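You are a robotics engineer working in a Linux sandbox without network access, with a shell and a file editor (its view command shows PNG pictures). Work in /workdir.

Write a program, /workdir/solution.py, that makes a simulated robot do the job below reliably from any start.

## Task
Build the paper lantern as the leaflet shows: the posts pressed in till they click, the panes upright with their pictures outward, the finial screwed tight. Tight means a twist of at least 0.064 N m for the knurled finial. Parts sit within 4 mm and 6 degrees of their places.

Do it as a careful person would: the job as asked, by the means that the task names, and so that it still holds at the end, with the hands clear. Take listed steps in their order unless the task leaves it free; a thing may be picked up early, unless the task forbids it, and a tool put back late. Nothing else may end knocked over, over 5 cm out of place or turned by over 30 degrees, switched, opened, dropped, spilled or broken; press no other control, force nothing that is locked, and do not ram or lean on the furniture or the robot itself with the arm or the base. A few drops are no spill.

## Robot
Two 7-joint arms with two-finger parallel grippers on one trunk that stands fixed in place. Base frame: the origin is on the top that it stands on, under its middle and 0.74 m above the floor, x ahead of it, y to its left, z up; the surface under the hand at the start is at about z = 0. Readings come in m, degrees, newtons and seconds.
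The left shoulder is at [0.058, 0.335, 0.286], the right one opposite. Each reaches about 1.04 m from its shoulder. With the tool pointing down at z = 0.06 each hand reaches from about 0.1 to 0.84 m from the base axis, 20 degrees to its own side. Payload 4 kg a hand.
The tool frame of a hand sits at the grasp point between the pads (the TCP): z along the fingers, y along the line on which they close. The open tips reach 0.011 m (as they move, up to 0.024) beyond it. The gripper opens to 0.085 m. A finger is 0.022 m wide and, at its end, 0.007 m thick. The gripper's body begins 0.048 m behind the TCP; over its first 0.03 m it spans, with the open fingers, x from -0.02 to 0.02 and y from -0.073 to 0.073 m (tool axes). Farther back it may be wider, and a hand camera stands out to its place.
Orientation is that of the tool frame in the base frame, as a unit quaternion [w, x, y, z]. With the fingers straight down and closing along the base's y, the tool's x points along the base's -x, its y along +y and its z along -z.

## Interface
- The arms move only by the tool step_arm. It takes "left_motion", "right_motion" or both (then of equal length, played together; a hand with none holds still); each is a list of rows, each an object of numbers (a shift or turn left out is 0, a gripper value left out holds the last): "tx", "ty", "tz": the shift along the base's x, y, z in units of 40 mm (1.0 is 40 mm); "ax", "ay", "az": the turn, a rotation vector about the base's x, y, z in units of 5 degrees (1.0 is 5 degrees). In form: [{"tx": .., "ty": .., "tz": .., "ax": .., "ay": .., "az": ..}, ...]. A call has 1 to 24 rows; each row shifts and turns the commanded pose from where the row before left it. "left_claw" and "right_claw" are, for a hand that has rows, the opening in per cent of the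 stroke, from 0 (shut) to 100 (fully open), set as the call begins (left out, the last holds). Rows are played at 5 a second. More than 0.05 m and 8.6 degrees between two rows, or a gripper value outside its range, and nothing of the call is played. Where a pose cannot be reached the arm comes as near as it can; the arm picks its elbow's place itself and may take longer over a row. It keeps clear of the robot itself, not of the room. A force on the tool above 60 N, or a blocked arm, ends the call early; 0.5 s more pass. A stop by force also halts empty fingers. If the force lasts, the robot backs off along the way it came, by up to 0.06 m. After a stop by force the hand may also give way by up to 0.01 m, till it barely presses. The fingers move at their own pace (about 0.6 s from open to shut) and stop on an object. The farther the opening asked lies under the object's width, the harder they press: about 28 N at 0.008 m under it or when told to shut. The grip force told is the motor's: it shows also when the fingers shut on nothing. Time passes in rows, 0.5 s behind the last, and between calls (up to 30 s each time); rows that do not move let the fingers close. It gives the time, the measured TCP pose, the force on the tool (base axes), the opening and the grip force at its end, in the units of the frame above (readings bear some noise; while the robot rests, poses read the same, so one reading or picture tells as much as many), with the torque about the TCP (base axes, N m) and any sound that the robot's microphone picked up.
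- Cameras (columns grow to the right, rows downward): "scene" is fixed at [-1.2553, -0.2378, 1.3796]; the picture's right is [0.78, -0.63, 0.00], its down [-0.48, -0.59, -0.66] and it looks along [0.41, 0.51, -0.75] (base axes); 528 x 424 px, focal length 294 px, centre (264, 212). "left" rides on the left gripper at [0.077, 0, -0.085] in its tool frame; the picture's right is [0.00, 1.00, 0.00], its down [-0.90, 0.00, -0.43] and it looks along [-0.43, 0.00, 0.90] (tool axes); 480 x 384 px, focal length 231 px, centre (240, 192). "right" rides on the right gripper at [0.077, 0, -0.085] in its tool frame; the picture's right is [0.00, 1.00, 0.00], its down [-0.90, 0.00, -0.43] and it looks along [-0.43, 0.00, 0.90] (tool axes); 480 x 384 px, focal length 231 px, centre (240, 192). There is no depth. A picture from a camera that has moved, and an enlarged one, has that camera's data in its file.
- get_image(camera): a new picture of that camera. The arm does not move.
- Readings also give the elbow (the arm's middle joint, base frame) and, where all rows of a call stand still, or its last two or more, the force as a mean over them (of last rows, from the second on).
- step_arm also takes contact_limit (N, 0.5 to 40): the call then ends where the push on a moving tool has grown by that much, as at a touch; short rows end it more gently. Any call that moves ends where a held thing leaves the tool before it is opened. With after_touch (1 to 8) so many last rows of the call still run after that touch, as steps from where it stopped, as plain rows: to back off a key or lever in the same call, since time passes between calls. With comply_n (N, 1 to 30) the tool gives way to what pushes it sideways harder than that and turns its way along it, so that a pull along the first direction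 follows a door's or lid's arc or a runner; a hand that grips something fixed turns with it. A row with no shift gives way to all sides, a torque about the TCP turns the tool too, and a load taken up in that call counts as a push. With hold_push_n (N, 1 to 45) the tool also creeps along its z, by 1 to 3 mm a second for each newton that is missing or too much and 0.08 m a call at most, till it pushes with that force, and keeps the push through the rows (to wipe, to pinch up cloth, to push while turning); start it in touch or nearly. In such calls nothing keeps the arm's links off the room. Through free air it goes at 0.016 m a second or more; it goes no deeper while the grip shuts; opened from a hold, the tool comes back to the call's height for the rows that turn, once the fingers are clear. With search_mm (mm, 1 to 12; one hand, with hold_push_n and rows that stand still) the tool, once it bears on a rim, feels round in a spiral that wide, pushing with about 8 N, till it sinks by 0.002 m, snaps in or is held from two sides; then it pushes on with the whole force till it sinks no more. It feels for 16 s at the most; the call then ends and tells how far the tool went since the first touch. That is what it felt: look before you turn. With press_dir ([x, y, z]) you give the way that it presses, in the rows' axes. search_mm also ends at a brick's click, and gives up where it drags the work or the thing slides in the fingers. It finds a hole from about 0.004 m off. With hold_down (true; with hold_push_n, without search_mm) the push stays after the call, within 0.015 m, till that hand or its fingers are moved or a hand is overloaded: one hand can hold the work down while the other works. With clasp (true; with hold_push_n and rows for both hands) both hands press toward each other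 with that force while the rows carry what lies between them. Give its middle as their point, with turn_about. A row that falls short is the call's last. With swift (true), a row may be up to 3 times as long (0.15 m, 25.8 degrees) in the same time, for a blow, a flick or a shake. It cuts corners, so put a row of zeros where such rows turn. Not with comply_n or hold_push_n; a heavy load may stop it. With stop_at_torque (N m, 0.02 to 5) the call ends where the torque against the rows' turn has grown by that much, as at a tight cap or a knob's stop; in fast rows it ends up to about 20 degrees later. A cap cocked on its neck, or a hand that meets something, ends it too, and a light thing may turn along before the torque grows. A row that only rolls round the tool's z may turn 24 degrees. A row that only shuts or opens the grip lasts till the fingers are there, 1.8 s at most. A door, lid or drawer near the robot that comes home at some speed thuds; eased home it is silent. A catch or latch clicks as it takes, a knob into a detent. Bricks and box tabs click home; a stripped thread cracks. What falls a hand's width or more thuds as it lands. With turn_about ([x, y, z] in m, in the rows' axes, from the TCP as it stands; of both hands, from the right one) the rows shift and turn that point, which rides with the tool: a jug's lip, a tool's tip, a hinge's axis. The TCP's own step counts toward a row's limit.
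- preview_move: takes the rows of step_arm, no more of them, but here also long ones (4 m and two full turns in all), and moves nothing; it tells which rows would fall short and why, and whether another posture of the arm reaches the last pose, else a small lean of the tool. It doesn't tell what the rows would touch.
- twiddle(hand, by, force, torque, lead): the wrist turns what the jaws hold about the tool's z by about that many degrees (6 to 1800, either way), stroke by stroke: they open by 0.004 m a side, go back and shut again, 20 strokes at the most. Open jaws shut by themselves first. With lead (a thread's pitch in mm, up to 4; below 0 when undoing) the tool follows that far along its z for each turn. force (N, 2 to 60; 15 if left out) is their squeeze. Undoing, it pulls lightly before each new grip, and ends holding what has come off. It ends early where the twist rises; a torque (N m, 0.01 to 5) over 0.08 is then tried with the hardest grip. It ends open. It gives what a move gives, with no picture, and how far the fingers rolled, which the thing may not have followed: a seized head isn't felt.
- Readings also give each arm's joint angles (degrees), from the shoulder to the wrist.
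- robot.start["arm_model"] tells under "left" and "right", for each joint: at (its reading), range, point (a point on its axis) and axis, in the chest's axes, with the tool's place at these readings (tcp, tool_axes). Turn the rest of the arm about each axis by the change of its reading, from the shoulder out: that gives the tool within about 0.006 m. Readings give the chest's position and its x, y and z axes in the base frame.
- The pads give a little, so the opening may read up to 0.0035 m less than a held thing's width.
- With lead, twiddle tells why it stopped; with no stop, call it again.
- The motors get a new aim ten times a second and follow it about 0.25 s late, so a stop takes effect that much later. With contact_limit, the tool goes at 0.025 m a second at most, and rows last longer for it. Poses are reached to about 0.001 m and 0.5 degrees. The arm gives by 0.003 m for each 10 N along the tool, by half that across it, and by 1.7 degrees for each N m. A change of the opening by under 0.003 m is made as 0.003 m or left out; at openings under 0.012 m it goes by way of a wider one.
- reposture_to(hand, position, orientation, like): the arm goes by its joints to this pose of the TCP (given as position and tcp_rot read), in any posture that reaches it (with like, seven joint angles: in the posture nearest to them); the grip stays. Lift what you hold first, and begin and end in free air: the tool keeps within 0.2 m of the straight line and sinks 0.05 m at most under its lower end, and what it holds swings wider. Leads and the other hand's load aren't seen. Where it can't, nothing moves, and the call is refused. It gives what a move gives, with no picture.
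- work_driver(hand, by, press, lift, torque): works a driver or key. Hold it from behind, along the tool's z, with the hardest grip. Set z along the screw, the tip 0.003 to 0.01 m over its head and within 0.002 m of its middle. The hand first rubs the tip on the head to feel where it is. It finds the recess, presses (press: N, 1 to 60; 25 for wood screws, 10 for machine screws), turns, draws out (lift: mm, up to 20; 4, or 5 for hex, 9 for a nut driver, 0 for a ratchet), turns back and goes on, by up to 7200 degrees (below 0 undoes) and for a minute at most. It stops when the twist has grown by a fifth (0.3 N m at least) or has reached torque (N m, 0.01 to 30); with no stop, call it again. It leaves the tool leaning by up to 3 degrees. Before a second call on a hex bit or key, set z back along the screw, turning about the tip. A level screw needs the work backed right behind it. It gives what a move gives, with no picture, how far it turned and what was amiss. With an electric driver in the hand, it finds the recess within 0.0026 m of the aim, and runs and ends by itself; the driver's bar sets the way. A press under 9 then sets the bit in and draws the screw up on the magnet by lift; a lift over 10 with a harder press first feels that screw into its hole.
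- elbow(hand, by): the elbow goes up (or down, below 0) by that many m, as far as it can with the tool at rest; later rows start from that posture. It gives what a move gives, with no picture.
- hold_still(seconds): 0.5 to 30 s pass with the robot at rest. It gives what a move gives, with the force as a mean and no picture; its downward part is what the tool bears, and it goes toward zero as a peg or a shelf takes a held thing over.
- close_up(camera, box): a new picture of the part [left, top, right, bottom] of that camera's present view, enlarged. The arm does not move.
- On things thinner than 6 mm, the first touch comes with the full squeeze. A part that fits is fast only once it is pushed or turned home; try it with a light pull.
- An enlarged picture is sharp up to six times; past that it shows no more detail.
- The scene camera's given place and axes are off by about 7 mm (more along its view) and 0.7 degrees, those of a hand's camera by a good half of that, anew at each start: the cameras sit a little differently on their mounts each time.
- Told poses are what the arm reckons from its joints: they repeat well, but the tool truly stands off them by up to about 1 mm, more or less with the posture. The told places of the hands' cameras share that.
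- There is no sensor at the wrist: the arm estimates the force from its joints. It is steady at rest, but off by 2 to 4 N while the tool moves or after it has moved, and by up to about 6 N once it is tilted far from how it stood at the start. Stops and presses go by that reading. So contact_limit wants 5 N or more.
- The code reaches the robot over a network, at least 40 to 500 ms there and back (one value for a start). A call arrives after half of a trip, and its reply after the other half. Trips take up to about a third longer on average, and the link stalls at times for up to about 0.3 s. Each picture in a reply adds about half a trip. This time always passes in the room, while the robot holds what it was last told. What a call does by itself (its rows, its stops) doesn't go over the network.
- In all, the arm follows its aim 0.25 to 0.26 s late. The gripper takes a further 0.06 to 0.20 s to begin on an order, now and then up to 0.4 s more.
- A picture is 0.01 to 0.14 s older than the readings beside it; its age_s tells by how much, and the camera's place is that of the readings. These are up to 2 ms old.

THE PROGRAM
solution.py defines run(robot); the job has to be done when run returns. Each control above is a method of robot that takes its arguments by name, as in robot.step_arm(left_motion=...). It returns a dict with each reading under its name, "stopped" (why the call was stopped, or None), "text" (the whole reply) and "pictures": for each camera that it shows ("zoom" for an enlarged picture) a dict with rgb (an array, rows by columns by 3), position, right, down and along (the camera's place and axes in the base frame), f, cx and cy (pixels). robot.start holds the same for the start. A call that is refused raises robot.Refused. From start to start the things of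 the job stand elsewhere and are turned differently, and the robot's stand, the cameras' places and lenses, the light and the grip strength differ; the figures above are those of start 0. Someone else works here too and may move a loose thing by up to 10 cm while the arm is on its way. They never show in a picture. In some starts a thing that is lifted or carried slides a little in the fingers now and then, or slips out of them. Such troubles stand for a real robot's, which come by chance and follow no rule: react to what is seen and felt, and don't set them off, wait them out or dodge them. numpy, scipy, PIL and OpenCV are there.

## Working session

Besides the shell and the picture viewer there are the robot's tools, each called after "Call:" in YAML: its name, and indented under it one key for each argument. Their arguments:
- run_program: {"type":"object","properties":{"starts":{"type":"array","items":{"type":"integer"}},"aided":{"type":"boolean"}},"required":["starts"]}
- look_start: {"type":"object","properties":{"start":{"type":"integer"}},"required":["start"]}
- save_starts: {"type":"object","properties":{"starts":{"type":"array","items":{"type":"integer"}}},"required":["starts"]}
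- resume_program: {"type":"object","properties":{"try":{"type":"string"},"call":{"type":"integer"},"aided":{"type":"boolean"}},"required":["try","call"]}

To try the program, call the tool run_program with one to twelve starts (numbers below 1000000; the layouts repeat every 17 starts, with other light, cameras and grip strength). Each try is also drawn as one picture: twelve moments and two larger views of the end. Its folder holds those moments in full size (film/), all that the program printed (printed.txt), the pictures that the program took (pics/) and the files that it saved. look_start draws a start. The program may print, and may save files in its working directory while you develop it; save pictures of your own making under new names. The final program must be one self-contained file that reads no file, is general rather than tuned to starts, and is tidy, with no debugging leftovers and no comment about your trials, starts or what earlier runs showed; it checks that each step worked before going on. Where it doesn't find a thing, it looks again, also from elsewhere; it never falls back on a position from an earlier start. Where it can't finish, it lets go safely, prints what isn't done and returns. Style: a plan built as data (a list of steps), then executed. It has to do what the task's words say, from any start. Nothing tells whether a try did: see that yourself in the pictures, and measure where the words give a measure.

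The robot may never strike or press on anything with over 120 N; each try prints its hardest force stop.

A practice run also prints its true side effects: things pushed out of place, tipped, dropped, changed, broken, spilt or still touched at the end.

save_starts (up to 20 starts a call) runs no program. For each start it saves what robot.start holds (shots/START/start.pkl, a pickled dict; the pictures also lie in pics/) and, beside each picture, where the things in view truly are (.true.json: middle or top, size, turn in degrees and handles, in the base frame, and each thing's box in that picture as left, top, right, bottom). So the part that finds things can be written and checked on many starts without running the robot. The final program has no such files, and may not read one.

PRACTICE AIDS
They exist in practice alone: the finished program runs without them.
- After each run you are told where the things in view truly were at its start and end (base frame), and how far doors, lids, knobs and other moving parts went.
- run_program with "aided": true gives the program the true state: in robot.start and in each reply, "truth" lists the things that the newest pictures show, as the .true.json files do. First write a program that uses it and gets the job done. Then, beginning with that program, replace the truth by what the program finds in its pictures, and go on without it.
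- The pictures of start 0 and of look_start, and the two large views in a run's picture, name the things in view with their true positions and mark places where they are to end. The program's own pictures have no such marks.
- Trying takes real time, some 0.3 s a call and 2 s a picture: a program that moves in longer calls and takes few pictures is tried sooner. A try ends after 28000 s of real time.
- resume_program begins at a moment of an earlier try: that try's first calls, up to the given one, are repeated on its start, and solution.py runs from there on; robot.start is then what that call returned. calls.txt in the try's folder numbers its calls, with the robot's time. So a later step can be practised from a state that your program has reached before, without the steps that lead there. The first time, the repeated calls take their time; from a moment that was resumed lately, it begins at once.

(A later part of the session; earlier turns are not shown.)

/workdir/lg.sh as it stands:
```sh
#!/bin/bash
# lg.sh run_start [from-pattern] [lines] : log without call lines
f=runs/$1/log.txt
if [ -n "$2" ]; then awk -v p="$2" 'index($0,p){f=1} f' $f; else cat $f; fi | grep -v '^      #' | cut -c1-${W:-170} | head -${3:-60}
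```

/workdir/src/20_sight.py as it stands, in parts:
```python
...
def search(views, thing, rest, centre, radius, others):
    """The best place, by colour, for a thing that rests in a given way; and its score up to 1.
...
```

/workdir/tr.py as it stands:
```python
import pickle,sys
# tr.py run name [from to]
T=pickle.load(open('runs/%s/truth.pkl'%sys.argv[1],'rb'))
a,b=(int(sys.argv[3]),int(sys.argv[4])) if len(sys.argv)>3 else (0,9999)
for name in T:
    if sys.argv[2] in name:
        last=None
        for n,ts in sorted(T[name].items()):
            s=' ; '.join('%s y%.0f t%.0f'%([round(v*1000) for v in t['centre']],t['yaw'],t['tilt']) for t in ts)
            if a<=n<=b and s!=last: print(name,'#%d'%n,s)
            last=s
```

Call:
run_program:
  starts: [207,209,210,211,214,215,216,217]
  aided: true

```text
start 207: the program ran to its end; ended at 1739 s after 836 calls; force stops 0; side effects: none; picture: runs/027_start207/film.png
truly, at the start (base frame, m): battery tea light middle [0.123, 0.056, 0.019], turned -147.0 degrees; star pane middle [0.365, 0.336, 0.058], turned -94.0 degrees; tree pane middle [0.284, 0.225, 0.058], turned -94.0 degrees; moon pane middle [0.291, 0.341, 0.058], turned -94.0 degrees; house pane middle [0.364, 0.22, 0.058], turned -94.0 degrees; lantern roof middle [0.365, -0.213, 0.029], turned -105.0 degrees; grooved post middle [0.177, -0.227, 0.069], turned -103.0 degrees; grooved post middle [0.235, -0.241, 0.069], turned -103.0 degrees; knurled finial middle [0.407, -0.074, 0.012], turned -117.0 degrees; folded pink t-shirt middle [0.539, 0.335, 0.031], turned 91.0 degrees; folded pink t-shirt middle [0.54, 0.343, 0.01], turned 89.0 degrees; leaflet middle [0.604, -0.02, 0.133], turned -90.0 degrees; pane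 rack middle [0.324, 0.28, 0.011], turned -94.0 degrees; lantern base middle [0.3, 0.0, 0.013], turned -90.0 degrees; post rack middle [0.199, -0.263, 0.011], turned -103.0 degrees
truly, at the end (base frame, m): battery tea light middle [0.304, -0.003, 0.039], turned -122.0 degrees; star pane middle [0.258, -0.001, 0.078], turned -93.0 degrees; tree pane middle [0.301, -0.048, 0.078], turned -3.0 degrees; moon pane middle [0.304, 0.041, 0.078], turned 177.0 degrees; house pane middle [0.348, -0.006, 0.078], turned 87.0 degrees; lantern roof middle [0.303, -0.003, 0.153], turned -92.0 degrees; grooved post middle [0.26, 0.044, 0.073], turned -93.0 degrees; grooved post middle [0.255, -0.046, 0.073], turned -93.0 degrees; grooved post middle [0.345, -0.051, 0.073], turned -3.0 degrees; grooved post middle [0.35, 0.039, 0.073], turned -93.0 degrees; knurled finial middle [0.303, -0.003, 0.188], turned 118.0 degrees; teal pen cap middle [0.501, -0.674, 0.036], turned 90.0 degrees; pink t-shirt middle [0.529, 0.683, 0.03], its own corners (two of the hem, then the upper outer ends) [[0.564, 0.672, 0.002], [0.554, 0.614, 0.002], [0.573, 0.651, 0.023], [0.494, 0.683, 0.002]], the middle of its top edge [0.496, 0.62, 0.002], 21% lying open
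setting in the tea light: the tea light has left the fingers
setting in the tea light: no hand gets at the tea light
setting in the tea light: no hand gets at the tea light
sliding in the tree pane: the tree pane has left the fingers
sliding in the tree pane: the tree pane does not sit right
putting on the roof: the roof has left the fingers
putting on the finial: the finial has left the fingers
putting on the finial: the finial is not seen in its place
The lantern is built.

start 209: the program ran to its end; ended at 1500 s after 1062 calls; force stops 0; side effects: none; picture: runs/027_start209/film.png
truly, at the start (base frame, m): star pane middle [0.281, 0.302, 0.058], turned -101.0 degrees; tree pane middle [0.186, 0.202, 0.058], turned -101.0 degrees; house pane middle [0.264, 0.187, 0.058], turned -101.0 degrees; lantern roof middle [0.417, -0.19, 0.029], turned 179.0 degrees; grooved post middle [0.25, -0.196, 0.069], turned -122.0 degrees; grooved post middle [0.301, -0.228, 0.069], turned -122.0 degrees; grooved post middle [0.219, -0.247, 0.069], turned -122.0 degrees; lantern base middle [0.3, 0.0, 0.013], turned -90.0 degrees; leaflet middle [0.593, -0.025, 0.133], turned -90.0 degrees; teal pen cap middle [0.501, -0.674, 0.036], turned 90.0 degrees; pane rack middle [0.233, 0.252, 0.011], turned -101.0 degrees; brass ring middle [0.56, -0.674, 0.016], turned 90.0 degrees; post rack middle [0.26, -0.237, 0.011], turned -122.0 degrees; peg board middle [0.53, -0.7, 0.012], turned 90.0 degrees; folded pink t-shirt middle [0.539, 0.335, 0.031], turned 91.0 degrees; folded pink t-shirt middle [0.54, 0.344, 0.01], turned 89.0 degrees
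truly, at the end (base frame, m): battery tea light middle [0.301, 0.0, 0.039], turned -99.0 degrees; star pane middle [0.256, 0.0, 0.078], turned -90.0 degrees; tree pane middle [0.301, -0.045, 0.078], turned 0.0 degrees; moon pane middle [0.301, 0.046, 0.078], turned -180.0 degrees; house pane middle [0.344, 0.001, 0.078], turned 90.0 degrees; lantern roof middle [0.299, 0.001, 0.153], turned -180.0 degrees; grooved post middle [0.255, 0.045, 0.073], turned -90.0 degrees; grooved post middle [0.345, 0.045, 0.073], turned -90.0 degrees; grooved post middle [0.345, -0.045, 0.073], turned -90.0 degrees; grooved post middle [0.255, -0.045, 0.073], turned -90.0 degrees; teal pen cap middle [0.501, -0.674, 0.036], turned 90.0 degrees
standing the finial up: the finial does not stay standing
setting in the tea light: the tea light has left the fingers
sliding in the star pane: the star pane has left the fingers
putting on the roof: the roof has left the fingers
putting on the finial: the finial has left the fingers
The lantern is built.

start 210: the program ran to its end; ended at 1529 s after 724 calls; force stops 0; side effects: none; picture: runs/027_start210/film.png
truly, at the start (base frame, m): battery tea light middle [0.181, -0.292, 0.019], turned 179.0 degrees; star pane middle [0.287, 0.358, 0.058], turned -98.0 degrees; tree pane middle [0.198, 0.253, 0.058], turned -98.0 degrees; moon pane middle [0.214, 0.368, 0.058], turned -98.0 degrees; house pane middle [0.277, 0.243, 0.058], turned -98.0 degrees; lantern roof middle [0.35, -0.175, 0.029], turned -80.0 degrees; grooved post middle [0.059, -0.129, 0.069], turned -73.0 degrees; grooved post middle [0.117, -0.111, 0.069], turned -73.0 degrees; grooved post middle [0.077, -0.186, 0.069], turned -73.0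 degrees; grooved post middle [0.134, -0.168, 0.069], turned -73.0 degrees; knurled finial middle [0.366, 0.077, 0.012], turned -53.0 degrees; leaflet middle [0.554, 0.03, 0.133], turned -90.0 degrees; lantern base middle [0.25, 0.05, 0.013], turned -90.0 degrees; folded pink t-shirt middle [0.489, 0.385, 0.031], turned 91.0 degrees; pane rack middle [0.243, 0.306, 0.011], turned -98.0 degrees; folded pink t-shirt middle [0.49, 0.394, 0.01], turned 89.0 degrees
truly, at the end (base frame, m): battery tea light middle [0.251, 0.05, 0.039], turned -155.0 degrees; star pane middle [0.205, 0.051, 0.078], turned -90.0 degrees; tree pane middle [0.251, 0.005, 0.078], turned 0.0 degrees; moon pane middle [0.251, 0.095, 0.078], turned -180.0 degrees; house pane middle [0.295, 0.05, 0.078], turned 90.0 degrees; lantern roof middle [0.25, 0.051, 0.153], turned -90.0 degrees; grooved post middle [0.295, 0.005, 0.073], turned -90.0 degrees; grooved post middle [0.205, 0.005, 0.073], turned -90.0 degrees; grooved post middle [0.295, 0.095, 0.073], turned -90.0 degrees; grooved post middle [0.205, 0.095, 0.073], turned -90.0 degrees; knurled finial middle [0.25, 0.051, 0.188], turned 94.0 degrees; teal pen cap middle [0.451, -0.624, 0.036], turned 90.0 degrees; brass ring middle [0.51, -0.624, 0.016], turned 90.0 degrees; peg board middle [0.48, -0.65, 0.012], turned 90.0 degrees; pink t-shirt middle [0.478, 0.734, 0.03], its own corners (two of the hem, then the upper outer ends) [[0.513, 0.722, 0.002], [0.504, 0.664, 0.002], [0.522, 0.701, 0.023], [0.444, 0.733, 0.002]], the middle of its top edge [0.446, 0.67, 0.002], 21% lying open; leaflet middle [0.247, -0.835, 0.133], turned 90.0 degrees
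setting in the tea light: the tea light has left the fingers
sliding in the star pane: the star pane has left the fingers
putting on the roof: the roof has left the fingers
putting on the roof: the left hand did not arrive: stopped in row 1 (left hand): the held thing left the tool; the commanded pose is now the measured one
putting on the roof: the roof has left the fingers
putting on the finial: the finial has left the fingers
The lantern is built.

start 211: the program ran to its end; ended at 1484 s after 765 calls; force stops 0; side effects: none; picture: runs/027_start211/film.png
truly, at the start (base frame, m): battery tea light middle [0.38, -0.123, 0.019], turned 150.0 degrees; star pane middle [0.279, 0.317, 0.058], turned -58.0 degrees; tree pane middle [0.276, 0.179, 0.058], turned -58.0 degrees; moon pane middle [0.215, 0.278, 0.058], turned -58.0 degrees; house pane middle [0.344, 0.221, 0.058], turned -58.0 degrees; lantern roof middle [0.424, -0.25, 0.029], turned -83.0 degrees; grooved post middle [0.253, -0.238, 0.069], turned -107.0 degrees; grooved post middle [0.31, -0.256, 0.069], turned -107.0 degrees; grooved post middle [0.235, -0.295, 0.069], turned -107.0 degrees; grooved post middle [0.292, -0.313, 0.069], turned -107.0 degrees; leaflet middle [0.604, -0.02, 0.133], turned -90.0 degrees; lantern base middle [0.3, 0.0, 0.013], turned -90.0 degrees; pane rack middle [0.277, 0.248, 0.011], turned -58.0 degrees; folded pink t-shirt middle [0.539, 0.335, 0.031], turned 91.0 degrees; folded pink t-shirt middle [0.54, 0.343, 0.01], turned 89.0 degrees; post rack middle [0.272, -0.275, 0.011], turned -107.0 degrees
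truly, at the end (base frame, m): battery tea light middle [0.3, 0.0, 0.039], turned 56.0 degrees; star pane middle [0.255, 0.0, 0.078], turned -90.0 degrees; tree pane middle [0.301, -0.045, 0.078], turned 0.0 degrees; moon pane middle [0.3, 0.046, 0.078], turned 180.0 degrees; house pane middle [0.345, 0.0, 0.078], turned 90.0 degrees; lantern roof middle [0.3, 0.0, 0.153], turned -89.0 degrees; grooved post middle [0.255, -0.045, 0.073], turned -90.0 degrees; grooved post middle [0.345, 0.045, 0.073], turned -90.0 degrees; grooved post middle [0.255, 0.045, 0.073], turned -88.0 degrees; grooved post middle [0.345, -0.045, 0.073], turned -90.0 degrees; knurled finial middle [0.3, 0.0, 0.188], turned 28.0 degrees; teal pen cap middle [0.501, -0.674, 0.036], turned 90.0 degrees; pink t-shirt middle [0.529, 0.683, 0.03], its own corners (two of the hem, then the upper outer ends) [[0.564, 0.672, 0.002], [0.554, 0.614, 0.002], [0.573, 0.651, 0.023], [0.494, 0.683, 0.002]], the middle of its top edge [0.496, 0.62, 0.002], 21% lying open
setting in the tea light: the tea light has left the fingers
setting in the tea light: the tea light is not seen in its place
sliding in the house pane: the house pane has left the fingers
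putting on the roof: the roof has left the fingers
putting on the finial: the finial has left the fingers
putting on the finial: the finial is not seen in its place
The lantern is built.

start 214: the program ran to its end; ended at 1499 s after 904 calls; force stops 0; side effects: none; picture: runs/027_start214/film.png
truly, at the start (base frame, m): battery tea light middle [0.446, -0.02, 0.019], turned 62.0 degrees; star pane middle [0.246, 0.321, 0.058], turned -74.0 degrees; tree pane middle [0.207, 0.189, 0.058], turned -74.0 degrees; house pane middle [0.284, 0.212, 0.058], turned -74.0 degrees; lantern roof middle [0.42, -0.251, 0.029], turned -89.0 degrees; grooved post middle [0.252, -0.141, 0.069], turned -110.0 degrees; grooved post middle [0.308, -0.161, 0.069], turned -110.0 degrees; grooved post middle [0.231, -0.197, 0.069], turned -110.0 degrees; grooved post middle [0.288, -0.217, 0.069], turned -110.0 degrees; leaflet middle [0.604, -0.02, 0.133], turned -90.0 degrees; folded pink t-shirt middle [0.539, 0.335, 0.031], turned 91.0 degrees; pane rack middle [0.227, 0.255, 0.011], turned -74.0 degrees; folded pink t-shirt middle [0.54, 0.344, 0.01], turned 89.0 degrees; lantern base middle [0.3, 0.0, 0.013], turned -90.0 degrees; post rack middle [0.27, -0.179, 0.011], turned -110.0 degrees
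truly, at the end (base frame, m): battery tea light middle [0.3, 0.001, 0.039], turned 30.0 degrees; star pane middle [0.255, 0.001, 0.078], turned -90.0 degrees; tree pane middle [0.299, -0.044, 0.078], turned 0.0 degrees; moon pane middle [0.3, 0.045, 0.078], turned 180.0 degrees; house pane middle [0.344, 0.001, 0.078], turned 90.0 degrees; lantern roof middle [0.3, 0.001, 0.153], turned -90.0 degrees; grooved post middle [0.255, 0.045, 0.073], turned -90.0 degrees; grooved post middle [0.255, -0.045, 0.073], turned -90.0 degrees; grooved post middle [0.345, 0.045, 0.073], turned -90.0 degrees; grooved post middle [0.345, -0.045, 0.073], turned -90.0 degrees; knurled finial middle [0.454, 0.026, 0.011], turned -88.0 degrees; teal pen cap middle [0.501, -0.674, 0.036], turned 90.0 degrees; pink t-shirt middle [0.528, 0.684, 0.03], its own corners (two of the hem, then the upper outer ends) [[0.563, 0.672, 0.002], [0.554, 0.614, 0.002], [0.573, 0.651, 0.023], [0.494, 0.683, 0.002]], the middle of its top edge [0.496, 0.62, 0.002], 21% lying open
setting in the tea light: the tea light has left the fingers
sliding in the star pane: the star pane has left the fingers
sliding in the star pane: the star pane has left the fingers
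sliding in the star pane: the star pane has left the fingers
putting on the roof: the roof has left the fingers
putting on the finial: the finial has left the fingers
putting on the finial: the finial is not seen in its place
putting on the finial: no hand can bring the finial to its place
putting on the finial: no hand gets at the finial
putting on the finial: no hand gets at the finial
putting on the finial: no hand gets at the finial
putting on the finial: no hand gets at the finial
putting on the finial: no hand gets at the finial
putting on the finial: no hand gets at the finial
putting on the finial: no hand gets at the finial
Not done: putting on the finial; screwing the finial tight; standing clear

start 215: the program ran to its end; ended at 670 s after 404 calls; force stops 0; side effects: none; picture: runs/027_start215/film.png
truly, at the start (base frame, m): battery tea light middle [0.195, 0.117, 0.019], turned -164.0 degrees; star pane middle [0.27, 0.354, 0.058], turned -67.0 degrees; tree pane middle [0.247, 0.219, 0.058], turned -67.0 degrees; house pane middle [0.321, 0.25, 0.058], turned -67.0 degrees; lantern roof middle [0.411, -0.245, 0.029], turned -162.0 degrees; grooved post middle [0.162, -0.122, 0.069], turned -78.0 degrees; grooved post middle [0.221, -0.11, 0.069], turned -78.0 degrees; grooved post middle [0.234, -0.168, 0.069], turned -78.0 degrees; knurled finial middle [0.436, 0.02, 0.012], turned -177.0 degrees; folded pink t-shirt middle [0.539, 0.335, 0.031], turned 91.0 degrees; folded pink t-shirt middle [0.54, 0.343, 0.01], turned 89.0 degrees; leaflet middle [0.604, -0.02, 0.133], turned -90.0 degrees; pane rack middle [0.259, 0.287, 0.011], turned -67.0 degrees; lantern base middle [0.3, 0.0, 0.013], turned -90.0 degrees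; post rack middle [0.198, -0.145, 0.011], turned -78.0 degrees
truly, at the end (base frame, m): battery tea light middle [0.324, 0.003, 0.045], turned 170.0 degrees; star pane middle [0.27, 0.354, 0.058], turned -67.0 degrees; tree pane middle [0.247, 0.219, 0.058], turned -67.0 degrees; moon pane middle [0.202, 0.326, 0.058], turned -67.0 degrees; house pane middle [0.321, 0.25, 0.058], turned -67.0 degrees; lantern roof middle [0.411, -0.245, 0.029], turned -162.0 degrees; grooved post middle [0.255, -0.045, 0.073], turned -89.0 degrees; grooved post middle [0.345, -0.045, 0.073], turned -90.0 degrees; grooved post middle [0.255, 0.045, 0.073], turned -90.0 degrees; grooved post middle [0.345, 0.045, 0.073], turned -90.0 degrees; knurled finial middle [0.49, -0.441, 0.016], turned 89.0 degrees; teal pen cap middle [0.501, -0.674, 0.036], turned 90.0 degrees; pink t-shirt middle [0.529, 0.683, 0.03], its own corners (two of the hem, then the upper outer ends) [[0.564, 0.672, 0.002], [0.554, 0.614, 0.002], [0.573, 0.651, 0.023], [0.494, 0.683, 0.002]], the middle of its top edge [0.496, 0.62, 0.002], 21% lying open
setting in the tea light: the tea light has left the fingers
setting in the tea light: the tea light is not seen in its place
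setting in the tea light: no hand gets at the tea light
setting in the tea light: no hand gets at the tea light
setting in the tea light: no hand gets at the tea light
setting in the tea light: no hand gets at the tea light
setting in the tea light: no hand gets at the tea light
setting in the tea light: no hand gets at the tea light
setting in the tea light: no hand gets at the tea light
setting in the tea light: no hand gets at the tea light
Not done: setting in the tea light; finding the panes; sliding in the house pane; sliding in the moon pane; sliding in the tree pane; sliding in the star pane; putting on the roof; putting on the finial; screwing the finial tight; standing clear

start 216: the program ran to its end; ended at 1405 s after 749 calls; force stops 0; side effects: none; picture: runs/027_start216/film.png
truly, at the start (base frame, m): battery tea light middle [0.175, 0.151, 0.019], turned 156.0 degrees; star pane middle [0.325, 0.373, 0.058], turned -94.0 degrees; tree pane middle [0.244, 0.262, 0.058], turned -94.0 degrees; moon pane middle [0.251, 0.378, 0.058], turned -94.0 degrees; house pane middle [0.323, 0.257, 0.058], turned -94.0 degrees; lantern roof middle [0.402, -0.109, 0.029], turned -88.0 degrees; grooved post middle [0.123, -0.08, 0.069], turned -62.0 degrees; grooved post middle [0.176, -0.052, 0.069], turned -62.0 degrees; grooved post middle [0.151, -0.133, 0.069], turned -62.0 degrees; grooved post middle [0.204, -0.105, 0.069], turned -62.0 degrees; knurled finial middle [0.459, 0.114, 0.012], turned -163.0 degrees; folded pink t-shirt middle [0.539, 0.435, 0.031], turned 91.0 degrees; folded pink t-shirt middle [0.54, 0.444, 0.01], turned 89.0 degrees; pane rack middle [0.285, 0.317, 0.011], turned -94.0 degrees; lantern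 base middle [0.3, 0.1, 0.013], turned -90.0 degrees; leaflet middle [0.604, 0.08, 0.133], turned -90.0 degrees
truly, at the end (base frame, m): star pane middle [0.255, 0.1, 0.078], turned -90.0 degrees; tree pane middle [0.3, 0.056, 0.078], turned 0.0 degrees; lantern roof middle [0.3, 0.1, 0.153], turned -89.0 degrees; grooved post middle [0.345, 0.145, 0.073], turned -89.0 degrees; grooved post middle [0.255, 0.145, 0.073], turned -89.0 degrees; grooved post middle [0.345, 0.055, 0.073], turned -89.0 degrees; grooved post middle [0.255, 0.055, 0.073], turned -90.0 degrees; teal pen cap middle [0.501, -0.574, 0.036], turned 90.0 degrees; leaflet middle [0.297, -0.785, 0.133], turned 90.0 degrees; folded pink t-shirt middle [0.539, 0.435, 0.031], turned 91.0 degrees; peg board middle [0.53, -0.6, 0.012], turned 90.0 degrees; brass ring middle [0.56, -0.574, 0.016], turned 90.0 degrees
setting in the tea light: the tea light has left the fingers
setting in the tea light: the tea light is not seen in its place
sliding in the house pane: the house pane has left the fingers
putting on the roof: the roof has left the fingers
putting on the finial: the finial has left the fingers
The lantern is built.

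start 217: the program ran to its end; ended at 1289 s after 690 calls; force stops 0; side effects: none; picture: runs/027_start217/film.png
truly, at the start (base frame, m): battery tea light middle [0.37, 0.046, 0.019], turned -123.0 degrees; star pane middle [0.259, 0.411, 0.058], turned -107.0 degrees; tree pane middle [0.154, 0.321, 0.058], turned -107.0 degrees; moon pane middle [0.187, 0.432, 0.058], turned -107.0 degrees; house pane middle [0.231, 0.298, 0.058], turned -107.0 degrees; lantern roof middle [0.334, -0.174, 0.029], turned -88.0 degrees; grooved post middle [0.157, -0.019, 0.069], turned -118.0 degrees; grooved post middle [0.21, -0.047, 0.069], turned -118.0 degrees; grooved post middle [0.129, -0.072, 0.069], turned -118.0 degrees; grooved post middle [0.182, -0.1, 0.069], turned -118.0 degrees; knurled finial middle [0.379, 0.119, 0.012], turned -10.0 degrees; folded pink t-shirt middle [0.489, 0.435, 0.031], turned 91.0 degrees; folded pink t-shirt middle [0.49, 0.443, 0.01], turned 89.0 degrees; leaflet middle [0.554, 0.08, 0.133], turned -90.0 degrees; lantern base middle [0.25, 0.1, 0.013], turned -90.0 degrees; post rack middle [0.169, -0.06, 0.011], turned -118.0 degrees
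truly, at the end (base frame, m): battery tea light middle [0.251, 0.1, 0.039], turned -154.0 degrees; star pane middle [0.205, 0.099, 0.078], turned -90.0 degrees; tree pane middle [0.251, 0.055, 0.078], turned 0.0 degrees; moon pane middle [0.251, 0.145, 0.078], turned -180.0 degrees; house pane middle [0.295, 0.099, 0.078], turned 90.0 degrees; lantern roof middle [0.25, 0.1, 0.153], turned -89.0 degrees; grooved post middle [0.295, 0.055, 0.073], turned -90.0 degrees; grooved post middle [0.295, 0.145, 0.073], turned -90.0 degrees; grooved post middle [0.205, 0.145, 0.073], turned -91.0 degrees; grooved post middle [0.205, 0.055, 0.073], turned -90.0 degrees; knurled finial middle [0.25, 0.1, 0.188], turned -88.0 degrees; teal pen cap middle [0.451, -0.574, 0.036], turned 90.0 degrees; leaflet middle [0.246, -0.785, 0.133], turned 90.0 degrees; brass ring middle [0.51, -0.574, 0.016], turned 90.0 degrees; folded pink t-shirt middle [0.489, 0.435, 0.031], turned 91.0 degrees; peg board middle [0.48, -0.6, 0.012], turned 90.0 degrees
pressing in post 4: the post has left the fingers
setting in the tea light: the tea light has left the fingers
sliding in the house pane: the house pane has left the fingers
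putting on the roof: the roof has left the fingers
putting on the finial: the finial has left the fingers
The lantern is built.
```

```bash
cd /workdir && python3 chk.py 027 | cut -c1-100; W=200 ./lg.sh 027_start215 'DROP tea' 32; python3 tr.py 027_start215 "battery tea light" | tail -4
```

```text
027_start207 L3 ['t1739'] OK ['the tea light has left the fingers', 'the tea light cannot be slid cl
027_start209 L5 ['t1500'] OK ['the finial does not stay standing', 'the tea light has left the finge
027_start210 L6 ['t1528'] OK ['the tea light has left the fingers', 'the star pane has left the fing
027_start211 L7 ['t1484'] OK ['the tea light has left the fingers', 'the tea light is not seen in it
027_start214 L10 ['t1499'] ['knurled finial e236 y-88.0 t90'] ['the tea light has left the fingers',
027_start215 L11 ['t670'] ['star pane e355 y-67.0 t3', 'tree pane e270 y-67.0 t3', 'house pane e252 
027_start216 L12 ['t1404'] OK ['the tea light has left the fingers', 'the tea light is not seen in i
027_start217 L13 ['t1289'] OK ['the post has left the fingers', 'the tea light has left the fingers'
   DROP tea light (300.7 -0.8 168.9|y0.3 t0.3) share 0.96
   TROUBLE t390 the tea light has left the fingers
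   fit048 t396 tea light 0.09 (302.8 0.6 17.8|y0.1 t0.9) base 0.75  post 0.91  post 0.80  post 0.86  post 0.89  | base[-0.6,0.4,0.1,0,0,0] View[0.1,0.9,-0.1,0.1,0.1,-0.1] tea l[2.4,0.8,-3.1,0.8,-0.5,0
   search base (301.1 -0.6 0.0|y0.0 t0.0) 0.61
   fit049 t408 base 0.84 (300.4 -0.9 -0.3|y0.1 t0.0) | base[-0.7,-0.3,-0.3,0,0,0.1] cpu0.1
   fit050 t414 tea light 0.32 (301.7 -1.3 9.9|y0.2 t1.6) base 0.71  post 0.92  post 0.75  post 0.86  post 0.89  | base[0.8,-0.4,0.6,0,-0.2,0.1] View[0.1,-0.8,-1.6,-0.1,0,0] tea l[0.6,0,-10.3,-1.5,-0.4
   TROUBLE t414 the tea light is not seen in its place
   track051 t420 tea light 0.95 (325.3 1.4 25.5|y67.1 t1.3) [325.   2.  45.] r0.22 views 2 call 278 cpu1.8 true []
   search tea light (351.0 15.7 0.0|y0.0 t0.0) -0.25
   search tea light (366.0 21.5 18.9|y179.4 t90.0) -0.21
   search tea light (360.6 24.4 26.5|y11.4 t133.0) -0.21
   track052 t448 tea light 0.98 (325.1 2.8 25.5|y-174.0 t0.1) [325.   3.  45.] r0.07 views 3 call 291 cpu3.4 true []
   TROUBLE t448 no hand can take the tea light where it is
  > rearrange tea light t448
   TROUBLE t448 no hand can take the tea light where it is
   TROUBLE t448 no hand can take the tea light where it is
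  > drag_clear tea light t448
   TROUBLE t448 the tea light cannot be slid clear
   TROUBLE t448 no hand gets at the tea light
   track053 t463 tea light 0.66 (311.5 1.8 47.8|y65.5 t111.5) [329.   3.  41.] r0.22 views 2 call 297 cpu1.8 true []
   search tea light (359.1 3.4 0.0|y0.0 t0.0) -0.19
   search tea light (374.0 -0.6 18.9|y-174.2 t90.0) -0.18
   search tea light (367.0 0.7 26.5|y5.0 t133.0) -0.19
   track054 t478 tea light 0.98 (325.0 3.0 25.6|y-154.0 t0.1) [325.   3.  45.] r0.07 views 3 call 307 cpu3.6 true []
   TROUBLE t478 no hand can take the tea light where it is
  > rearrange tea light t478
   TROUBLE t478 no hand can take the tea light where it is
   TROUBLE t478 no hand can take the tea light where it is
  > drag_clear tea light t478
   TROUBLE t478 the tea light cannot be slid clear
   TROUBLE t478 no hand gets at the tea light
   track055 t493 tea light 0.76 (316.2 1.9 39.6|y71.3 t108.2) [334.   4.  34.] r0.22 views 2 call 313 cpu1.6 true []
battery tea light #1 [195, 117, 19] y-164 t0
battery tea light #244 [195, 117, 49] y-164 t0
battery tea light #246 [301, 1, 188] y-164 t1
battery tea light #247 [324, 3, 45] y170 t0
```

```bash
cd /workdir && W=200 ./lg.sh 027_start214 'DROP finial' 150 | grep -v search | cut -c1-190 | head -80
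```

```text
   DROP finial (317.6 -43.0 201.5|y0.1 t0.3) share 0.88
   TROUBLE t978 the finial has left the fingers
   fit120 t990 finial 0.07 (302.6 -0.0 183.0|y-0.6 t0.4) base 0.95  post 0.00  post 0.00  post 0.00  post 0.00  | base[0.1,-0.7,-0.3,-0.1,0,-0.3] View[0.5,-0.6,0.4,0,-0.1,0] finia[2.0,1.0,4.
   fit121 t1002 base 0.97 (300.1 -0.9 0.2|y89.5 t0.0) | base[0.8,-0.1,0.2,0,0,-0.3] cpu0.1
   fit122 t1012 finial 0.11 (301.5 -4.6 176.6|y-0.6 t1.0) base 0.96  post 0.00  post 0.00  post 0.00  post 0.00  | base[-0.7,0,0,-0.1,0,-0.1] View[0.4,-0.5,-0.2,0,0,-0.1] finia[1.0,-3.8,-1.7
   TROUBLE t1012 the finial is not seen in its place
   track123 t1018 finial 0.82 (490.8 -59.1 13.1|y14.2 t95.0) [494. -75.  12.] r0.22 views 2 call 676 cpu1.4 true [([0.494, -0.075, 0.012], 90)]
   fit124 t1030 finial 0.45 (493.9 -70.4 0.1|y0.0 t0.0) | finia[-2.6,0.1,0.1,0,0,0] cpu0.1
   fit125 t1030 finial 0.94 (492.0 -60.5 11.7|y-82.0 t90.0) | finia[-0.2,-3.7,0,0,0,-1.1] cpu0.1
   fit126 t1030 finial 0.45 (488.6 -71.2 17.9|y-144.2 t121.0) | finia[1.2,1.3,-0.3,0,0,9.7] cpu0.1
   TROUBLE t1030 no hand can take the finial where it is
  > rearrange finial t1030
   TROUBLE t1030 no hand can take the finial where it is
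   TROUBLE t1030 no hand can take the finial where it is
  > drag_clear finial t1030
   track127 t1077 finial 0.72 (497.5 26.8 15.3|y-25.0 t118.3) [496.  13.   8.] r0.22 views 2 call 705 cpu1.3 true [([0.487, 0.02, 0.009], 120)]
   fit128 t1091 finial 0.53 (493.4 20.2 0.4|y0.0 t0.0) | finia[1.7,-0.7,0.4,0,0,0] cpu0.1
   fit129 t1091 finial 0.42 (502.3 20.4 11.3|y176.0 t90.0) | finia[-1.3,2.6,-0.3,0,0,-7.1] cpu0.1
   fit130 t1091 finial 0.43 (489.8 20.5 18.3|y-178.3 t121.0) | finia[1.7,0,0.1,0,0,-7.0] cpu0.1
   track131 t1102 finial 0.93 (501.9 19.8 17.7|y-40.2 t120.1) [488.  19.  10.] r0.06 views 3 call 716 cpu2.5 true [([0.487, 0.02, 0.009], 120)]
   TROUBLE t1102 no hand can take the finial where it is
  > rearrange finial t1102
   TROUBLE t1102 no hand can take the finial where it is
   TROUBLE t1102 no hand can take the finial where it is
  > drag_clear finial t1102
   track132 t1129 finial 0.80 (501.7 22.2 16.6|y-86.3 t124.0) [489.  18.   8.] r0.22 views 2 call 729 cpu1.3 true [([0.487, 0.02, 0.009], 120)]
   fit133 t1144 finial 0.51 (494.9 21.4 -0.0|y0.0 t0.0) | finia[1.6,1.5,0,0,0,0] cpu0.1
   fit134 t1144 finial 0.52 (503.1 22.0 11.8|y-168.5 t90.0) | finia[0.2,-1.1,0.2,0,0,8.4] cpu0.1
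   fit135 t1144 finial 0.49 (490.7 17.8 18.4|y-161.4 t121.0) | finia[2.3,0.2,0.2,0,0,9.9] cpu0.1
   track136 t1156 finial 0.93 (501.9 20.2 17.8|y-48.9 t119.5) [488.  19.  10.] r0.06 views 3 call 740 cpu2.5 true [([0.487, 0.02, 0.009], 120)]
   TROUBLE t1156 no hand can take the finial where it is
  > rearrange finial t1156
   TROUBLE t1156 no hand can take the finial where it is
   TROUBLE t1156 no hand can take the finial where it is
  > drag_clear finial t1156
   track137 t1199 finial 0.89 (501.8 19.6 14.9|y-118.3 t121.4) [488.  19.   7.] r0.22 views 2 call 758 cpu1.3 true [([0.487, 0.019, 0.009], 120)]
   fit138 t1212 finial 0.51 (494.6 20.2 0.3|y0.0 t0.0) | finia[2.3,1.2,0.3,0,0,0] cpu0.1
   fit139 t1212 finial 0.52 (502.7 21.5 11.8|y-169.0 t90.0) | finia[-1.1,-2.5,0.1,0,0,16.5] cpu0.1
   fit140 t1212 finial 0.49 (490.7 17.5 18.3|y-160.6 t121.0) | finia[1.3,1.0,0.1,0,0,10.7] cpu0.1
   track141 t1223 finial 0.93 (501.7 20.0 17.5|y-54.9 t119.7) [488.  19.  10.] r0.06 views 3 call 769 cpu2.6 true [([0.487, 0.019, 0.009], 120)]
   TROUBLE t1223 no hand can take the finial where it is
  > rearrange finial t1223
   TROUBLE t1223 no hand can take the finial where it is
   TROUBLE t1223 no hand can take the finial where it is
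  > drag_clear finial t1223
   track142 t1251 finial 0.78 (507.8 20.8 9.8|y-89.9 t89.3) [492.  20.  10.] r0.22 views 2 call 782 cpu1.4 true [([0.491, 0.02, 0.011], 90)]
   fit143 t1266 finial 0.53 (500.2 20.8 -0.0|y0.0 t0.0) | finia[2.3,0.6,0,0,0,0] cpu0.1
   fit144 t1266 finial 0.91 (507.4 20.4 11.6|y-177.8 t90.0) | finia[-2.3,-0.3,0,0,0,-1.0] cpu0.1
   fit145 t1266 finial 0.36 (499.5 30.5 18.3|y67.8 t121.0) | finia[0.4,3.7,0.1,0,0,4.4] cpu0.1
   TROUBLE t1266 no hand can take the finial where it is
  > rearrange finial t1266
   TROUBLE t1266 no hand can take the finial where it is
   TROUBLE t1266 no hand can take the finial where it is
  > drag_clear finial t1266
   track146 t1310 finial 0.69 (455.3 25.2 9.9|y99.9 t92.7) [471.  26.   9.] r0.22 views 2 call 809 cpu1.4 true [([0.454, 0.026, 0.011], 90)]
   fit147 t1326 finial 0.51 (463.5 25.7 -0.2|y0.0 t0.0) | finia[0.3,2.0,-0.2,0,0,0] cpu0.1
   fit148 t1326 finial 0.91 (470.5 25.8 11.6|y-177.5 t90.0) | finia[-0.5,-0.6,0,0,0,-0.7] cpu0.1
   fit149 t1326 finial 0.46 (453.5 24.4 18.1|y-173.5 t121.0) | finia[-2.1,0.2,-0.1,0,0,-2.2] cpu0.1
   TROUBLE t1326 no hand can bring the finial to its place
   TROUBLE t1328 no hand can take the finial where it is
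  > rearrange finial t1328
   TROUBLE t1328 no hand can take the finial where it is
   TROUBLE t1328 no hand can take the finial where it is
  > drag_clear finial t1328
   TROUBLE t1328 the finial cannot be slid clear
   TROUBLE t1328 no hand gets at the finial
   track150 t1343 finial 0.86 (470.9 25.8 10.6|y-91.8 t89.0) [455.  25.  11.] r0.22 views 2 call 824 cpu1.4 true [([0.454, 0.026, 0.011], 90)]
   fit151 t1350 finial 0.52 (459.3 26.0 0.1|y0.0 t0.0) | finia[2.2,0.6,0.1,0,0,0] cpu0.1
   fit152 t1350 finial 0.92 (470.3 26.3 11.8|y-177.8 t90.0) | finia[1.4,0.3,0.2,0,0,-0.9] cpu0.1
   fit153 t1350 finial 0.37 (459.9 16.6 18.3|y-70.6 t121.0) | finia[0.3,-1.9,0.2,0,0,-3.6] cpu0.1
   TROUBLE t1350 no hand can take the finial where it is
  > rearrange finial t1350
   TROUBLE t1350 no hand can take the finial where it is
   TROUBLE t1350 no hand can take the finial where it is
  > drag_clear finial t1350
   TROUBLE t1350 the finial cannot be slid clear
   TROUBLE t1350 no hand gets at the finial
   track154 t1365 finial 0.83 (470.4 26.3 7.9|y-92.8 t87.8) [455.  25.   8.] r0.22 views 2 call 836 cpu1.5 true [([0.454, 0.026, 0.011], 90)]
   fit155 t1373 finial 0.52 (459.5 25.9 0.1|y0.0 t0.0) | finia[1.0,0.5,0.1,0,0,0] cpu0.1
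   fit156 t1373 finial 0.87 (470.6 26.2 11.8|y-177.9 t90.0) | finia[0.1,0.3,0.2,0,0,-1.0] cpu0.1
```

```bash
cd /workdir && python3 - <<'E'
import glob,re,os
n=0
for d in sorted(glob.glob('runs/0[12]*_start*')):
    f=d+'/log.txt'
    if not os.path.exists(f): continue
    L=open(f).read().split('\n'); n+=1
    for i,l in enumerate(L):
        if 'TROUBLE' in l and 'has left the fingers' in l and not any('DROP' in x for x in L[max(0,i-5):i]):
            # time since grip
            g=None
            for x in L[i-1::-1]:
                m=re.search(r't([\d.]+) step . n4 \{\'\w+_claw\': (0\.0|38\.8|88\.2)\}',x)
                if m: g=float(m.group(1)); break
            m=re.search(r't([\d.]+) (\w+) (.) n(\d+).*?P(\[.*?\])',L[i-1])
            if m and g: print(os.path.basename(d),l.split('the ')[1][:12],'dt %.1f'%(float(m.group(1))-g),m.group(5))
print(n)
E
```

```text
015_start121 finial has l dt 1.5 [360.9, 570.3, 60.6]
016_start120 post has lef dt 50.7 [345.0, 54.1, 281.4]
016_start121 post has lef dt 1.3 [196.5, -259.1, 164.5]
016_start134 post has lef dt 1.5 [313.4, -390.9, 165.4]
017_start140 post has lef dt 9.6 [263.3, -44.7, 170.1]
019_start149 post has lef dt 19.7 [205.7, 54.8, 161.1]
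020_start139 roof has lef dt 3.8 [329.3, -94.8, 221.9]
020_start139 finial has l dt 3.3 [354.7, 363.2, 115.1]
020_start143 post has lef dt 7.8 [352.3, 45.2, 170.6]
020_start144 finial has l dt 1.6 [519.8, -377.1, 56.4]
020_start157 moon pane ha dt 10.5 [295.1, 50.4, 269.0]
023_start156 post has lef dt 4.1 [281.6, -76.0, 294.1]
023_start157 post has lef dt 9.8 [346.7, -45.3, 235.8]
024_start156 post has lef dt 1.7 [223.3, -292.2, 163.8]
024_start156 post has lef dt 3.4 [234.1, -184.1, 219.9]
024_start163 finial has l dt 1.7 [89.8, 38.8, 59.6]
025_start184 star pane ha dt 138.4 [438.7, 13.3, 347.0]
025_start184 star pane ha dt 139.9 [437.8, 13.5, 340.2]
025_start186 post has lef dt 1.9 [247.5, -354.5, 163.7]
026_start196 house pane h dt 2.0 [257.8, 101.9, 136.2]
026_start196 moon pane ha dt 3.5 [137.9, 163.7, 264.4]
026_start205 post has lef dt 6.5 [346.0, 143.4, 164.6]
026_start205 roof has lef dt 1.8 [378.8, -83.9, 87.3]
026_start206 finial has l dt 1.5 [426.2, 9.4, 61.2]
027_start210 roof has lef dt 2.7 [351.1, -174.8, 87.6]
027_start214 star pane ha dt 15.1 [412.8, 59.5, 302.2]
027_start214 star pane ha dt 3.4 [417.4, 149.4, 98.6]
027_start217 post has lef dt 1.4 [181.1, -99.8, 166.1]
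77
```

```bash
cd /workdir && W=170 ./lg.sh 027_start209 'STEP standing' 110 | grep -v search | cut -c1-170 | head -90; python3 tr.py 027_start209 "knurled finial" | head -20
```

```text
STEP standing the finial up t91 call 55
   fit022 t104 finial 0.48 (77.0 -99.6 -0.3|y0.0 t0.0) | finia[1.0,-1.6,-0.3,0,0,0] cpu0.1
   fit023 t104 finial 0.91 (86.0 -106.9 11.7|y137.3 t90.0) | finia[0.3,-0.2,0.1,0,0,-2.2] cpu0.1
   fit024 t104 finial 0.30 (82.6 -91.3 18.2|y65.7 t121.0) | finia[5.0,0.3,0,0,0,11.0] cpu0.1
  > rearrange finial t104
   TROUBLE t104 no hand can take the finial where it is
   grasp finial left pick (80.1 -101.5 29.9|y-42.7 t180.0) strain 0.15 place (384.0 523.2 29.8|y-60.0 t180.0) strain 0.49 cpu0.1
   fit025 t111 finial 0.94 (86.0 -107.3 11.8|y136.8 t90.0) | finia[0.1,-0.3,0.1,0,0,-0.5] cpu0.0
   home_in [-0.1 -0.3  0.5] -> [-0.1 -0.3  0.5] ang 0.27
   fit026 t115 finial 0.95 (85.4 -106.5 11.8|y137.4 t90.0) | finia[-0.7,0.7,0,0,0,0.6] cpu0.0
   fit027 t137 finial 0.51 (394.4 531.7 -0.3|y0.0 t0.0) | finia[2.4,-2.3,-0.3,0,0,0] cpu0.1
   fit028 t137 finial 0.87 (398.8 524.3 11.8|y119.9 t90.0) | finia[-1.1,0.1,0.1,0,0,-2.2] cpu0.1
   fit029 t137 finial 0.43 (388.0 527.9 18.0|y-149.9 t121.0) | finia[1.8,-3.3,-0.2,0,0,-4.7] cpu0.1
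  > rearrange finial t137
   grasp finial left pick (387.3 544.3 29.3|y119.9 t150.0) strain 0.00 place (450.0 -392.5 23.1|y-90.0 t120.0) strain 0.38 cpu1.0
   grasp finial left pick (387.3 544.3 29.3|y119.9 t150.0) strain 0.00 place (430.0 -462.5 23.1|y-90.0 t120.0) strain 0.21 cpu1.8
   grasp finial left pick (387.3 544.3 29.3|y119.9 t150.0) strain 0.00 place (360.0 -462.5 23.1|y-90.0 t120.0) strain 0.44 cpu2.4
   grasp finial left pick (387.3 544.3 29.3|y119.9 t150.0) strain 0.00 place (484.9 -471.3 23.1|y-30.0 t120.0) strain 0.84 cpu3.0
   grasp finial left pick (387.3 544.3 29.3|y119.9 t150.0) strain 0.00 place (414.9 -471.3 23.1|y-30.0 t120.0) strain 0.65 cpu3.0
   TROUBLE t147 no hand can take the finial where it is
   grasp finial left pick (392.5 535.3 29.3|y119.9 t165.0) strain 0.15 place (381.6 527.2 29.2|y120.0 t165.0) strain 0.21 cpu0.2
   fit030 t156 finial 0.96 (398.9 524.2 11.7|y120.0 t90.0) | finia[0.1,-0.1,-0.1,0,0,0.1] cpu0.0
   home_in [0.3 0.7 0.5] -> [ 0.5 -0.6 -0.2] ang 0.30
   fit031 t163 finial 0.91 (399.6 523.2 11.7|y120.2 t90.0) | finia[0.6,-1.0,0,0,0,0.3] cpu0.0
   fit032 t180 finial 0.49 (392.1 524.7 0.1|y0.0 t0.0) | finia[4.1,-3.3,0.1,0,0,0] cpu0.1
   fit033 t180 finial 0.96 (394.7 519.6 11.8|y120.2 t90.0) | finia[0.7,-0.6,0.1,0,0,-1.9] cpu0.1
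   fit034 t180 finial 0.36 (398.3 534.7 18.3|y21.2 t121.0) | finia[3.6,1.8,0.1,0,0,1.3] cpu0.1
  > rearrange finial t180
   grasp finial left pick (383.0 539.6 29.3|y120.2 t150.0) strain 0.00 place (450.0 -392.5 23.1|y-90.0 t120.0) strain 0.38 cpu1.2
   grasp finial left pick (383.0 539.6 29.3|y120.2 t150.0) strain 0.00 place (430.0 -462.5 23.1|y-90.0 t120.0) strain 0.21 cpu1.7
   grasp finial left pick (383.0 539.6 29.3|y120.2 t150.0) strain 0.00 place (360.0 -462.5 23.1|y-90.0 t120.0) strain 0.44 cpu2.4
   grasp finial left pick (383.0 539.6 29.3|y120.2 t150.0) strain 0.00 place (484.9 -471.3 23.1|y-30.0 t120.0) strain 0.84 cpu3.0
   grasp finial left pick (383.0 539.6 29.3|y120.2 t150.0) strain 0.00 place (414.9 -471.3 23.1|y-30.0 t120.0) strain 0.65 cpu3.0
   TROUBLE t180 no hand can take the finial where it is
   grasp finial left pick (388.3 530.6 29.3|y120.2 t165.0) strain 0.18 place (381.6 527.2 29.2|y120.0 t165.0) strain 0.21 cpu0.2
   fit035 t192 finial 0.97 (394.9 519.8 11.7|y120.8 t90.0) | finia[0.1,0,-0.1,0,0,0.6] cpu0.0
   home_in [ 0.  -0.  -0.6] -> [ 0.  -0.  -0.6] ang 0.30
   fit036 t196 finial 0.92 (395.1 518.5 11.6|y121.1 t90.0) | finia[0.1,-1.3,-0.1,0,0,0.3] cpu0.0
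   fit037 t214 finial 0.47 (385.4 521.4 0.2|y0.0 t0.0) | finia[3.4,-4.6,0.2,0,0,0] cpu0.1
   fit038 t214 finial 0.96 (388.3 516.3 11.7|y119.5 t90.0) | finia[0.4,0.1,0.1,0,0,-2.5] cpu0.1
   fit039 t214 finial 0.44 (376.5 522.8 18.5|y-153.9 t121.0) | finia[0.7,-3.2,0.3,0,0,-8.7] cpu0.1
  > rearrange finial t214
   grasp finial left pick (376.9 536.4 29.2|y119.5 t150.0) strain 0.00 place (450.0 -392.5 23.1|y-90.0 t120.0) strain 0.38 cpu1.2
   grasp finial left pick (376.9 536.4 29.2|y119.5 t150.0) strain 0.00 place (430.0 -462.5 23.1|y-90.0 t120.0) strain 0.21 cpu1.7
   grasp finial left pick (376.9 536.4 29.2|y119.5 t150.0) strain 0.00 place (360.0 -462.5 23.1|y-90.0 t120.0) strain 0.44 cpu2.4
   grasp finial left pick (376.9 536.4 29.2|y119.5 t150.0) strain 0.00 place (484.9 -471.3 23.1|y-30.0 t120.0) strain 0.84 cpu3.1
   grasp finial left pick (376.9 536.4 29.2|y119.5 t150.0) strain 0.00 place (414.9 -471.3 23.1|y-30.0 t120.0) strain 0.65 cpu3.1
   TROUBLE t214 no hand can take the finial where it is
   grasp finial left pick (382.0 527.3 29.3|y119.5 t165.0) strain 0.20 place (381.6 527.2 29.2|y120.0 t165.0) strain 0.21 cpu0.2
   fit040 t226 finial 0.97 (388.5 516.6 11.7|y120.0 t90.0) | finia[0.1,0.2,-0.1,0,0,0.4] cpu0.0
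   home_in [-0.2  1.   0.2] -> [-0.2 -0.4  0.1] ang 0.08
   fit041 t231 finial 0.89 (388.9 515.6 11.6|y120.5 t90.0) | finia[0.3,-1.1,-0.1,0,0,0.6] cpu0.0
   fit042 t249 finial 0.44 (384.1 527.3 -0.3|y0.0 t0.0) | finia[2.1,1.3,-0.3,0,0,0] cpu0.1
   fit043 t249 finial 0.96 (389.3 516.5 11.6|y119.6 t90.0) | finia[-0.6,0.3,-0.1,0,0,-2.5] cpu0.1
   fit044 t249 finial 0.47 (377.6 523.1 18.4|y-152.6 t121.0) | finia[1.7,-2.6,0.2,0,0,-7.4] cpu0.1
  > rearrange finial t249
   grasp finial left pick (377.9 536.6 29.0|y119.6 t150.0) strain 0.00 place (450.0 -392.5 23.1|y-90.0 t120.0) strain 0.38 cpu1.2
   grasp finial left pick (377.9 536.6 29.0|y119.6 t150.0) strain 0.00 place (430.0 -462.5 23.1|y-90.0 t120.0) strain 0.21 cpu1.7
   grasp finial left pick (377.9 536.6 29.0|y119.6 t150.0) strain 0.00 place (360.0 -462.5 23.1|y-90.0 t120.0) strain 0.44 cpu2.3
   grasp finial left pick (377.9 536.6 29.0|y119.6 t150.0) strain 0.00 place (484.9 -471.3 23.1|y-30.0 t120.0) strain 0.84 cpu2.9
   grasp finial left pick (377.9 536.6 29.0|y119.6 t150.0) strain 0.00 place (414.9 -471.3 23.1|y-30.0 t120.0) strain 0.65 cpu3.0
   TROUBLE t249 no hand can take the finial where it is
   grasp finial left pick (383.0 527.5 29.1|y119.6 t165.0) strain 0.20 place (381.6 527.2 29.2|y120.0 t165.0) strain 0.21 cpu0.2
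   fit045 t261 finial 0.97 (389.4 516.2 11.5|y120.0 t90.0) | finia[0,-0.3,-0.1,0,0,0.4] cpu0.0
   home_in [ 0.1 -0.3  0.2] -> [ 0.1 -0.3  0.2] ang 0.35
   fit046 t265 finial 0.93 (389.6 515.1 11.3|y119.8 t90.0) | finia[0.3,-1.1,-0.1,0,0,-0.2] cpu0.0
   fit047 t282 finial 0.46 (386.1 520.1 0.3|y0.0 t0.0) | finia[4.1,-3.9,0.3,0,0,0] cpu0.1
   fit048 t282 finial 0.95 (388.6 515.5 11.5|y119.8 t90.0) | finia[0.7,-0.7,-0.1,0,0,-2.3] cpu0.1
   fit049 t282 finial 0.37 (392.5 530.3 18.3|y17.7 t121.0) | finia[3.5,2.1,0.1,0,0,-2.3] cpu0.1
   TROUBLE t282 the finial does not stay standing
   fit050 t291 finial 0.48 (385.7 521.1 0.2|y0.0 t0.0) | finia[3.0,-4.2,0.2,0,0,0] cpu0.1
   fit051 t291 finial 0.94 (388.8 515.8 11.5|y119.9 t90.0) | finia[0.2,0.2,-0.1,0,0,-2.2] cpu0.1
   fit052 t291 finial 0.46 (376.9 522.6 18.3|y-153.8 t121.0) | finia[0.4,-2.7,0.2,0,0,-8.6] cpu0.1
  > rearrange finial t291
   grasp finial left pick (377.3 535.8 29.0|y119.9 t150.0) strain 0.00 place (450.0 -392.5 23.1|y-90.0 t120.0) strain 0.38 cpu1.1
   grasp finial left pick (377.3 535.8 29.0|y119.9 t150.0) strain 0.00 place (430.0 -462.5 23.1|y-90.0 t120.0) strain 0.21 cpu1.5
   grasp finial left pick (377.3 535.8 29.0|y119.9 t150.0) strain 0.00 place (360.0 -462.5 23.1|y-90.0 t120.0) strain 0.44 cpu2.0
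   grasp finial left pick (377.3 535.8 29.0|y119.9 t150.0) strain 0.00 place (484.9 -471.3 23.1|y-30.0 t120.0) strain 0.84 cpu2.4
   grasp finial left pick (377.3 535.8 29.0|y119.9 t150.0) strain 0.00 place (414.9 -471.3 23.1|y-30.0 t120.0) strain 0.65 cpu2.5
   TROUBLE t291 no hand can take the finial where it is
   grasp finial left pick (382.5 526.8 29.1|y119.9 t165.0) strain 0.21 place (381.6 527.2 29.2|y120.0 t165.0) strain 0.21 cpu0.2
   fit053 t300 finial 0.97 (388.8 515.6 11.4|y120.2 t90.0) | finia[-0.1,-0.2,-0.1,0,0,0.4] cpu0.0
   home_in [ 0. -0.  0.] -> [ 0. -0.  0.] ang 0.18
   fit054 t304 finial 0.08 (380.0 509.4 11.4|y118.3 t90.0) | finia[-8.3,-6.0,0,0,0,-1.9] cpu0.0
   track055 t312 finial 0.82 (379.4 588.2 10.8|y85.7 t91.1) [395. 586.  11.] r0.22 views 2 call 351 cpu1.5 true [([0.394, 0.584, 0.012], 90)]
   fit056 t319 finial 0.56 (386.7 585.9 0.0|y0.0 t0.0) | finia[-4.5,1.7,0,0,0,0] cpu0.1
knurled finial #8 [72, -97, 12] y137 t90
knurled finial #70 [73, -96, 12] y47 t90
knurled finial #72 [74, -96, 43] y42 t90
knurled finial #73 [73, -96, 43] y42 t90
knurled finial #74 [380, 530, 51] y27 t90
knurled finial #75 [380, 530, 12] y28 t90
knurled finial #76 [387, 534, 12] y30 t90
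knurled finial #77 [391, 536, 12] y30 t90
knurled finial #136 [391, 537, 12] y30 t90
knurled finial #138 [391, 536, 42] y30 t90
knurled finial #140 [381, 529, 50] y30 t90
knurled finial #141 [381, 528, 12] y30 t90
knurled finial #142 [387, 532, 12] y30 t90
knurled finial #143 [386, 532, 12] y31 t90
knurled finial #186 [387, 532, 12] y31 t90
knurled finial #188 [387, 533, 41] y31 t90
knurled finial #190 [381, 529, 51] y30 t90
knurled finial #191 [381, 529, 12] y30 t90
knurled finial #192 [380, 529, 12] y30 t90
knurled finial #237 [382, 529, 12] y30 t90
```

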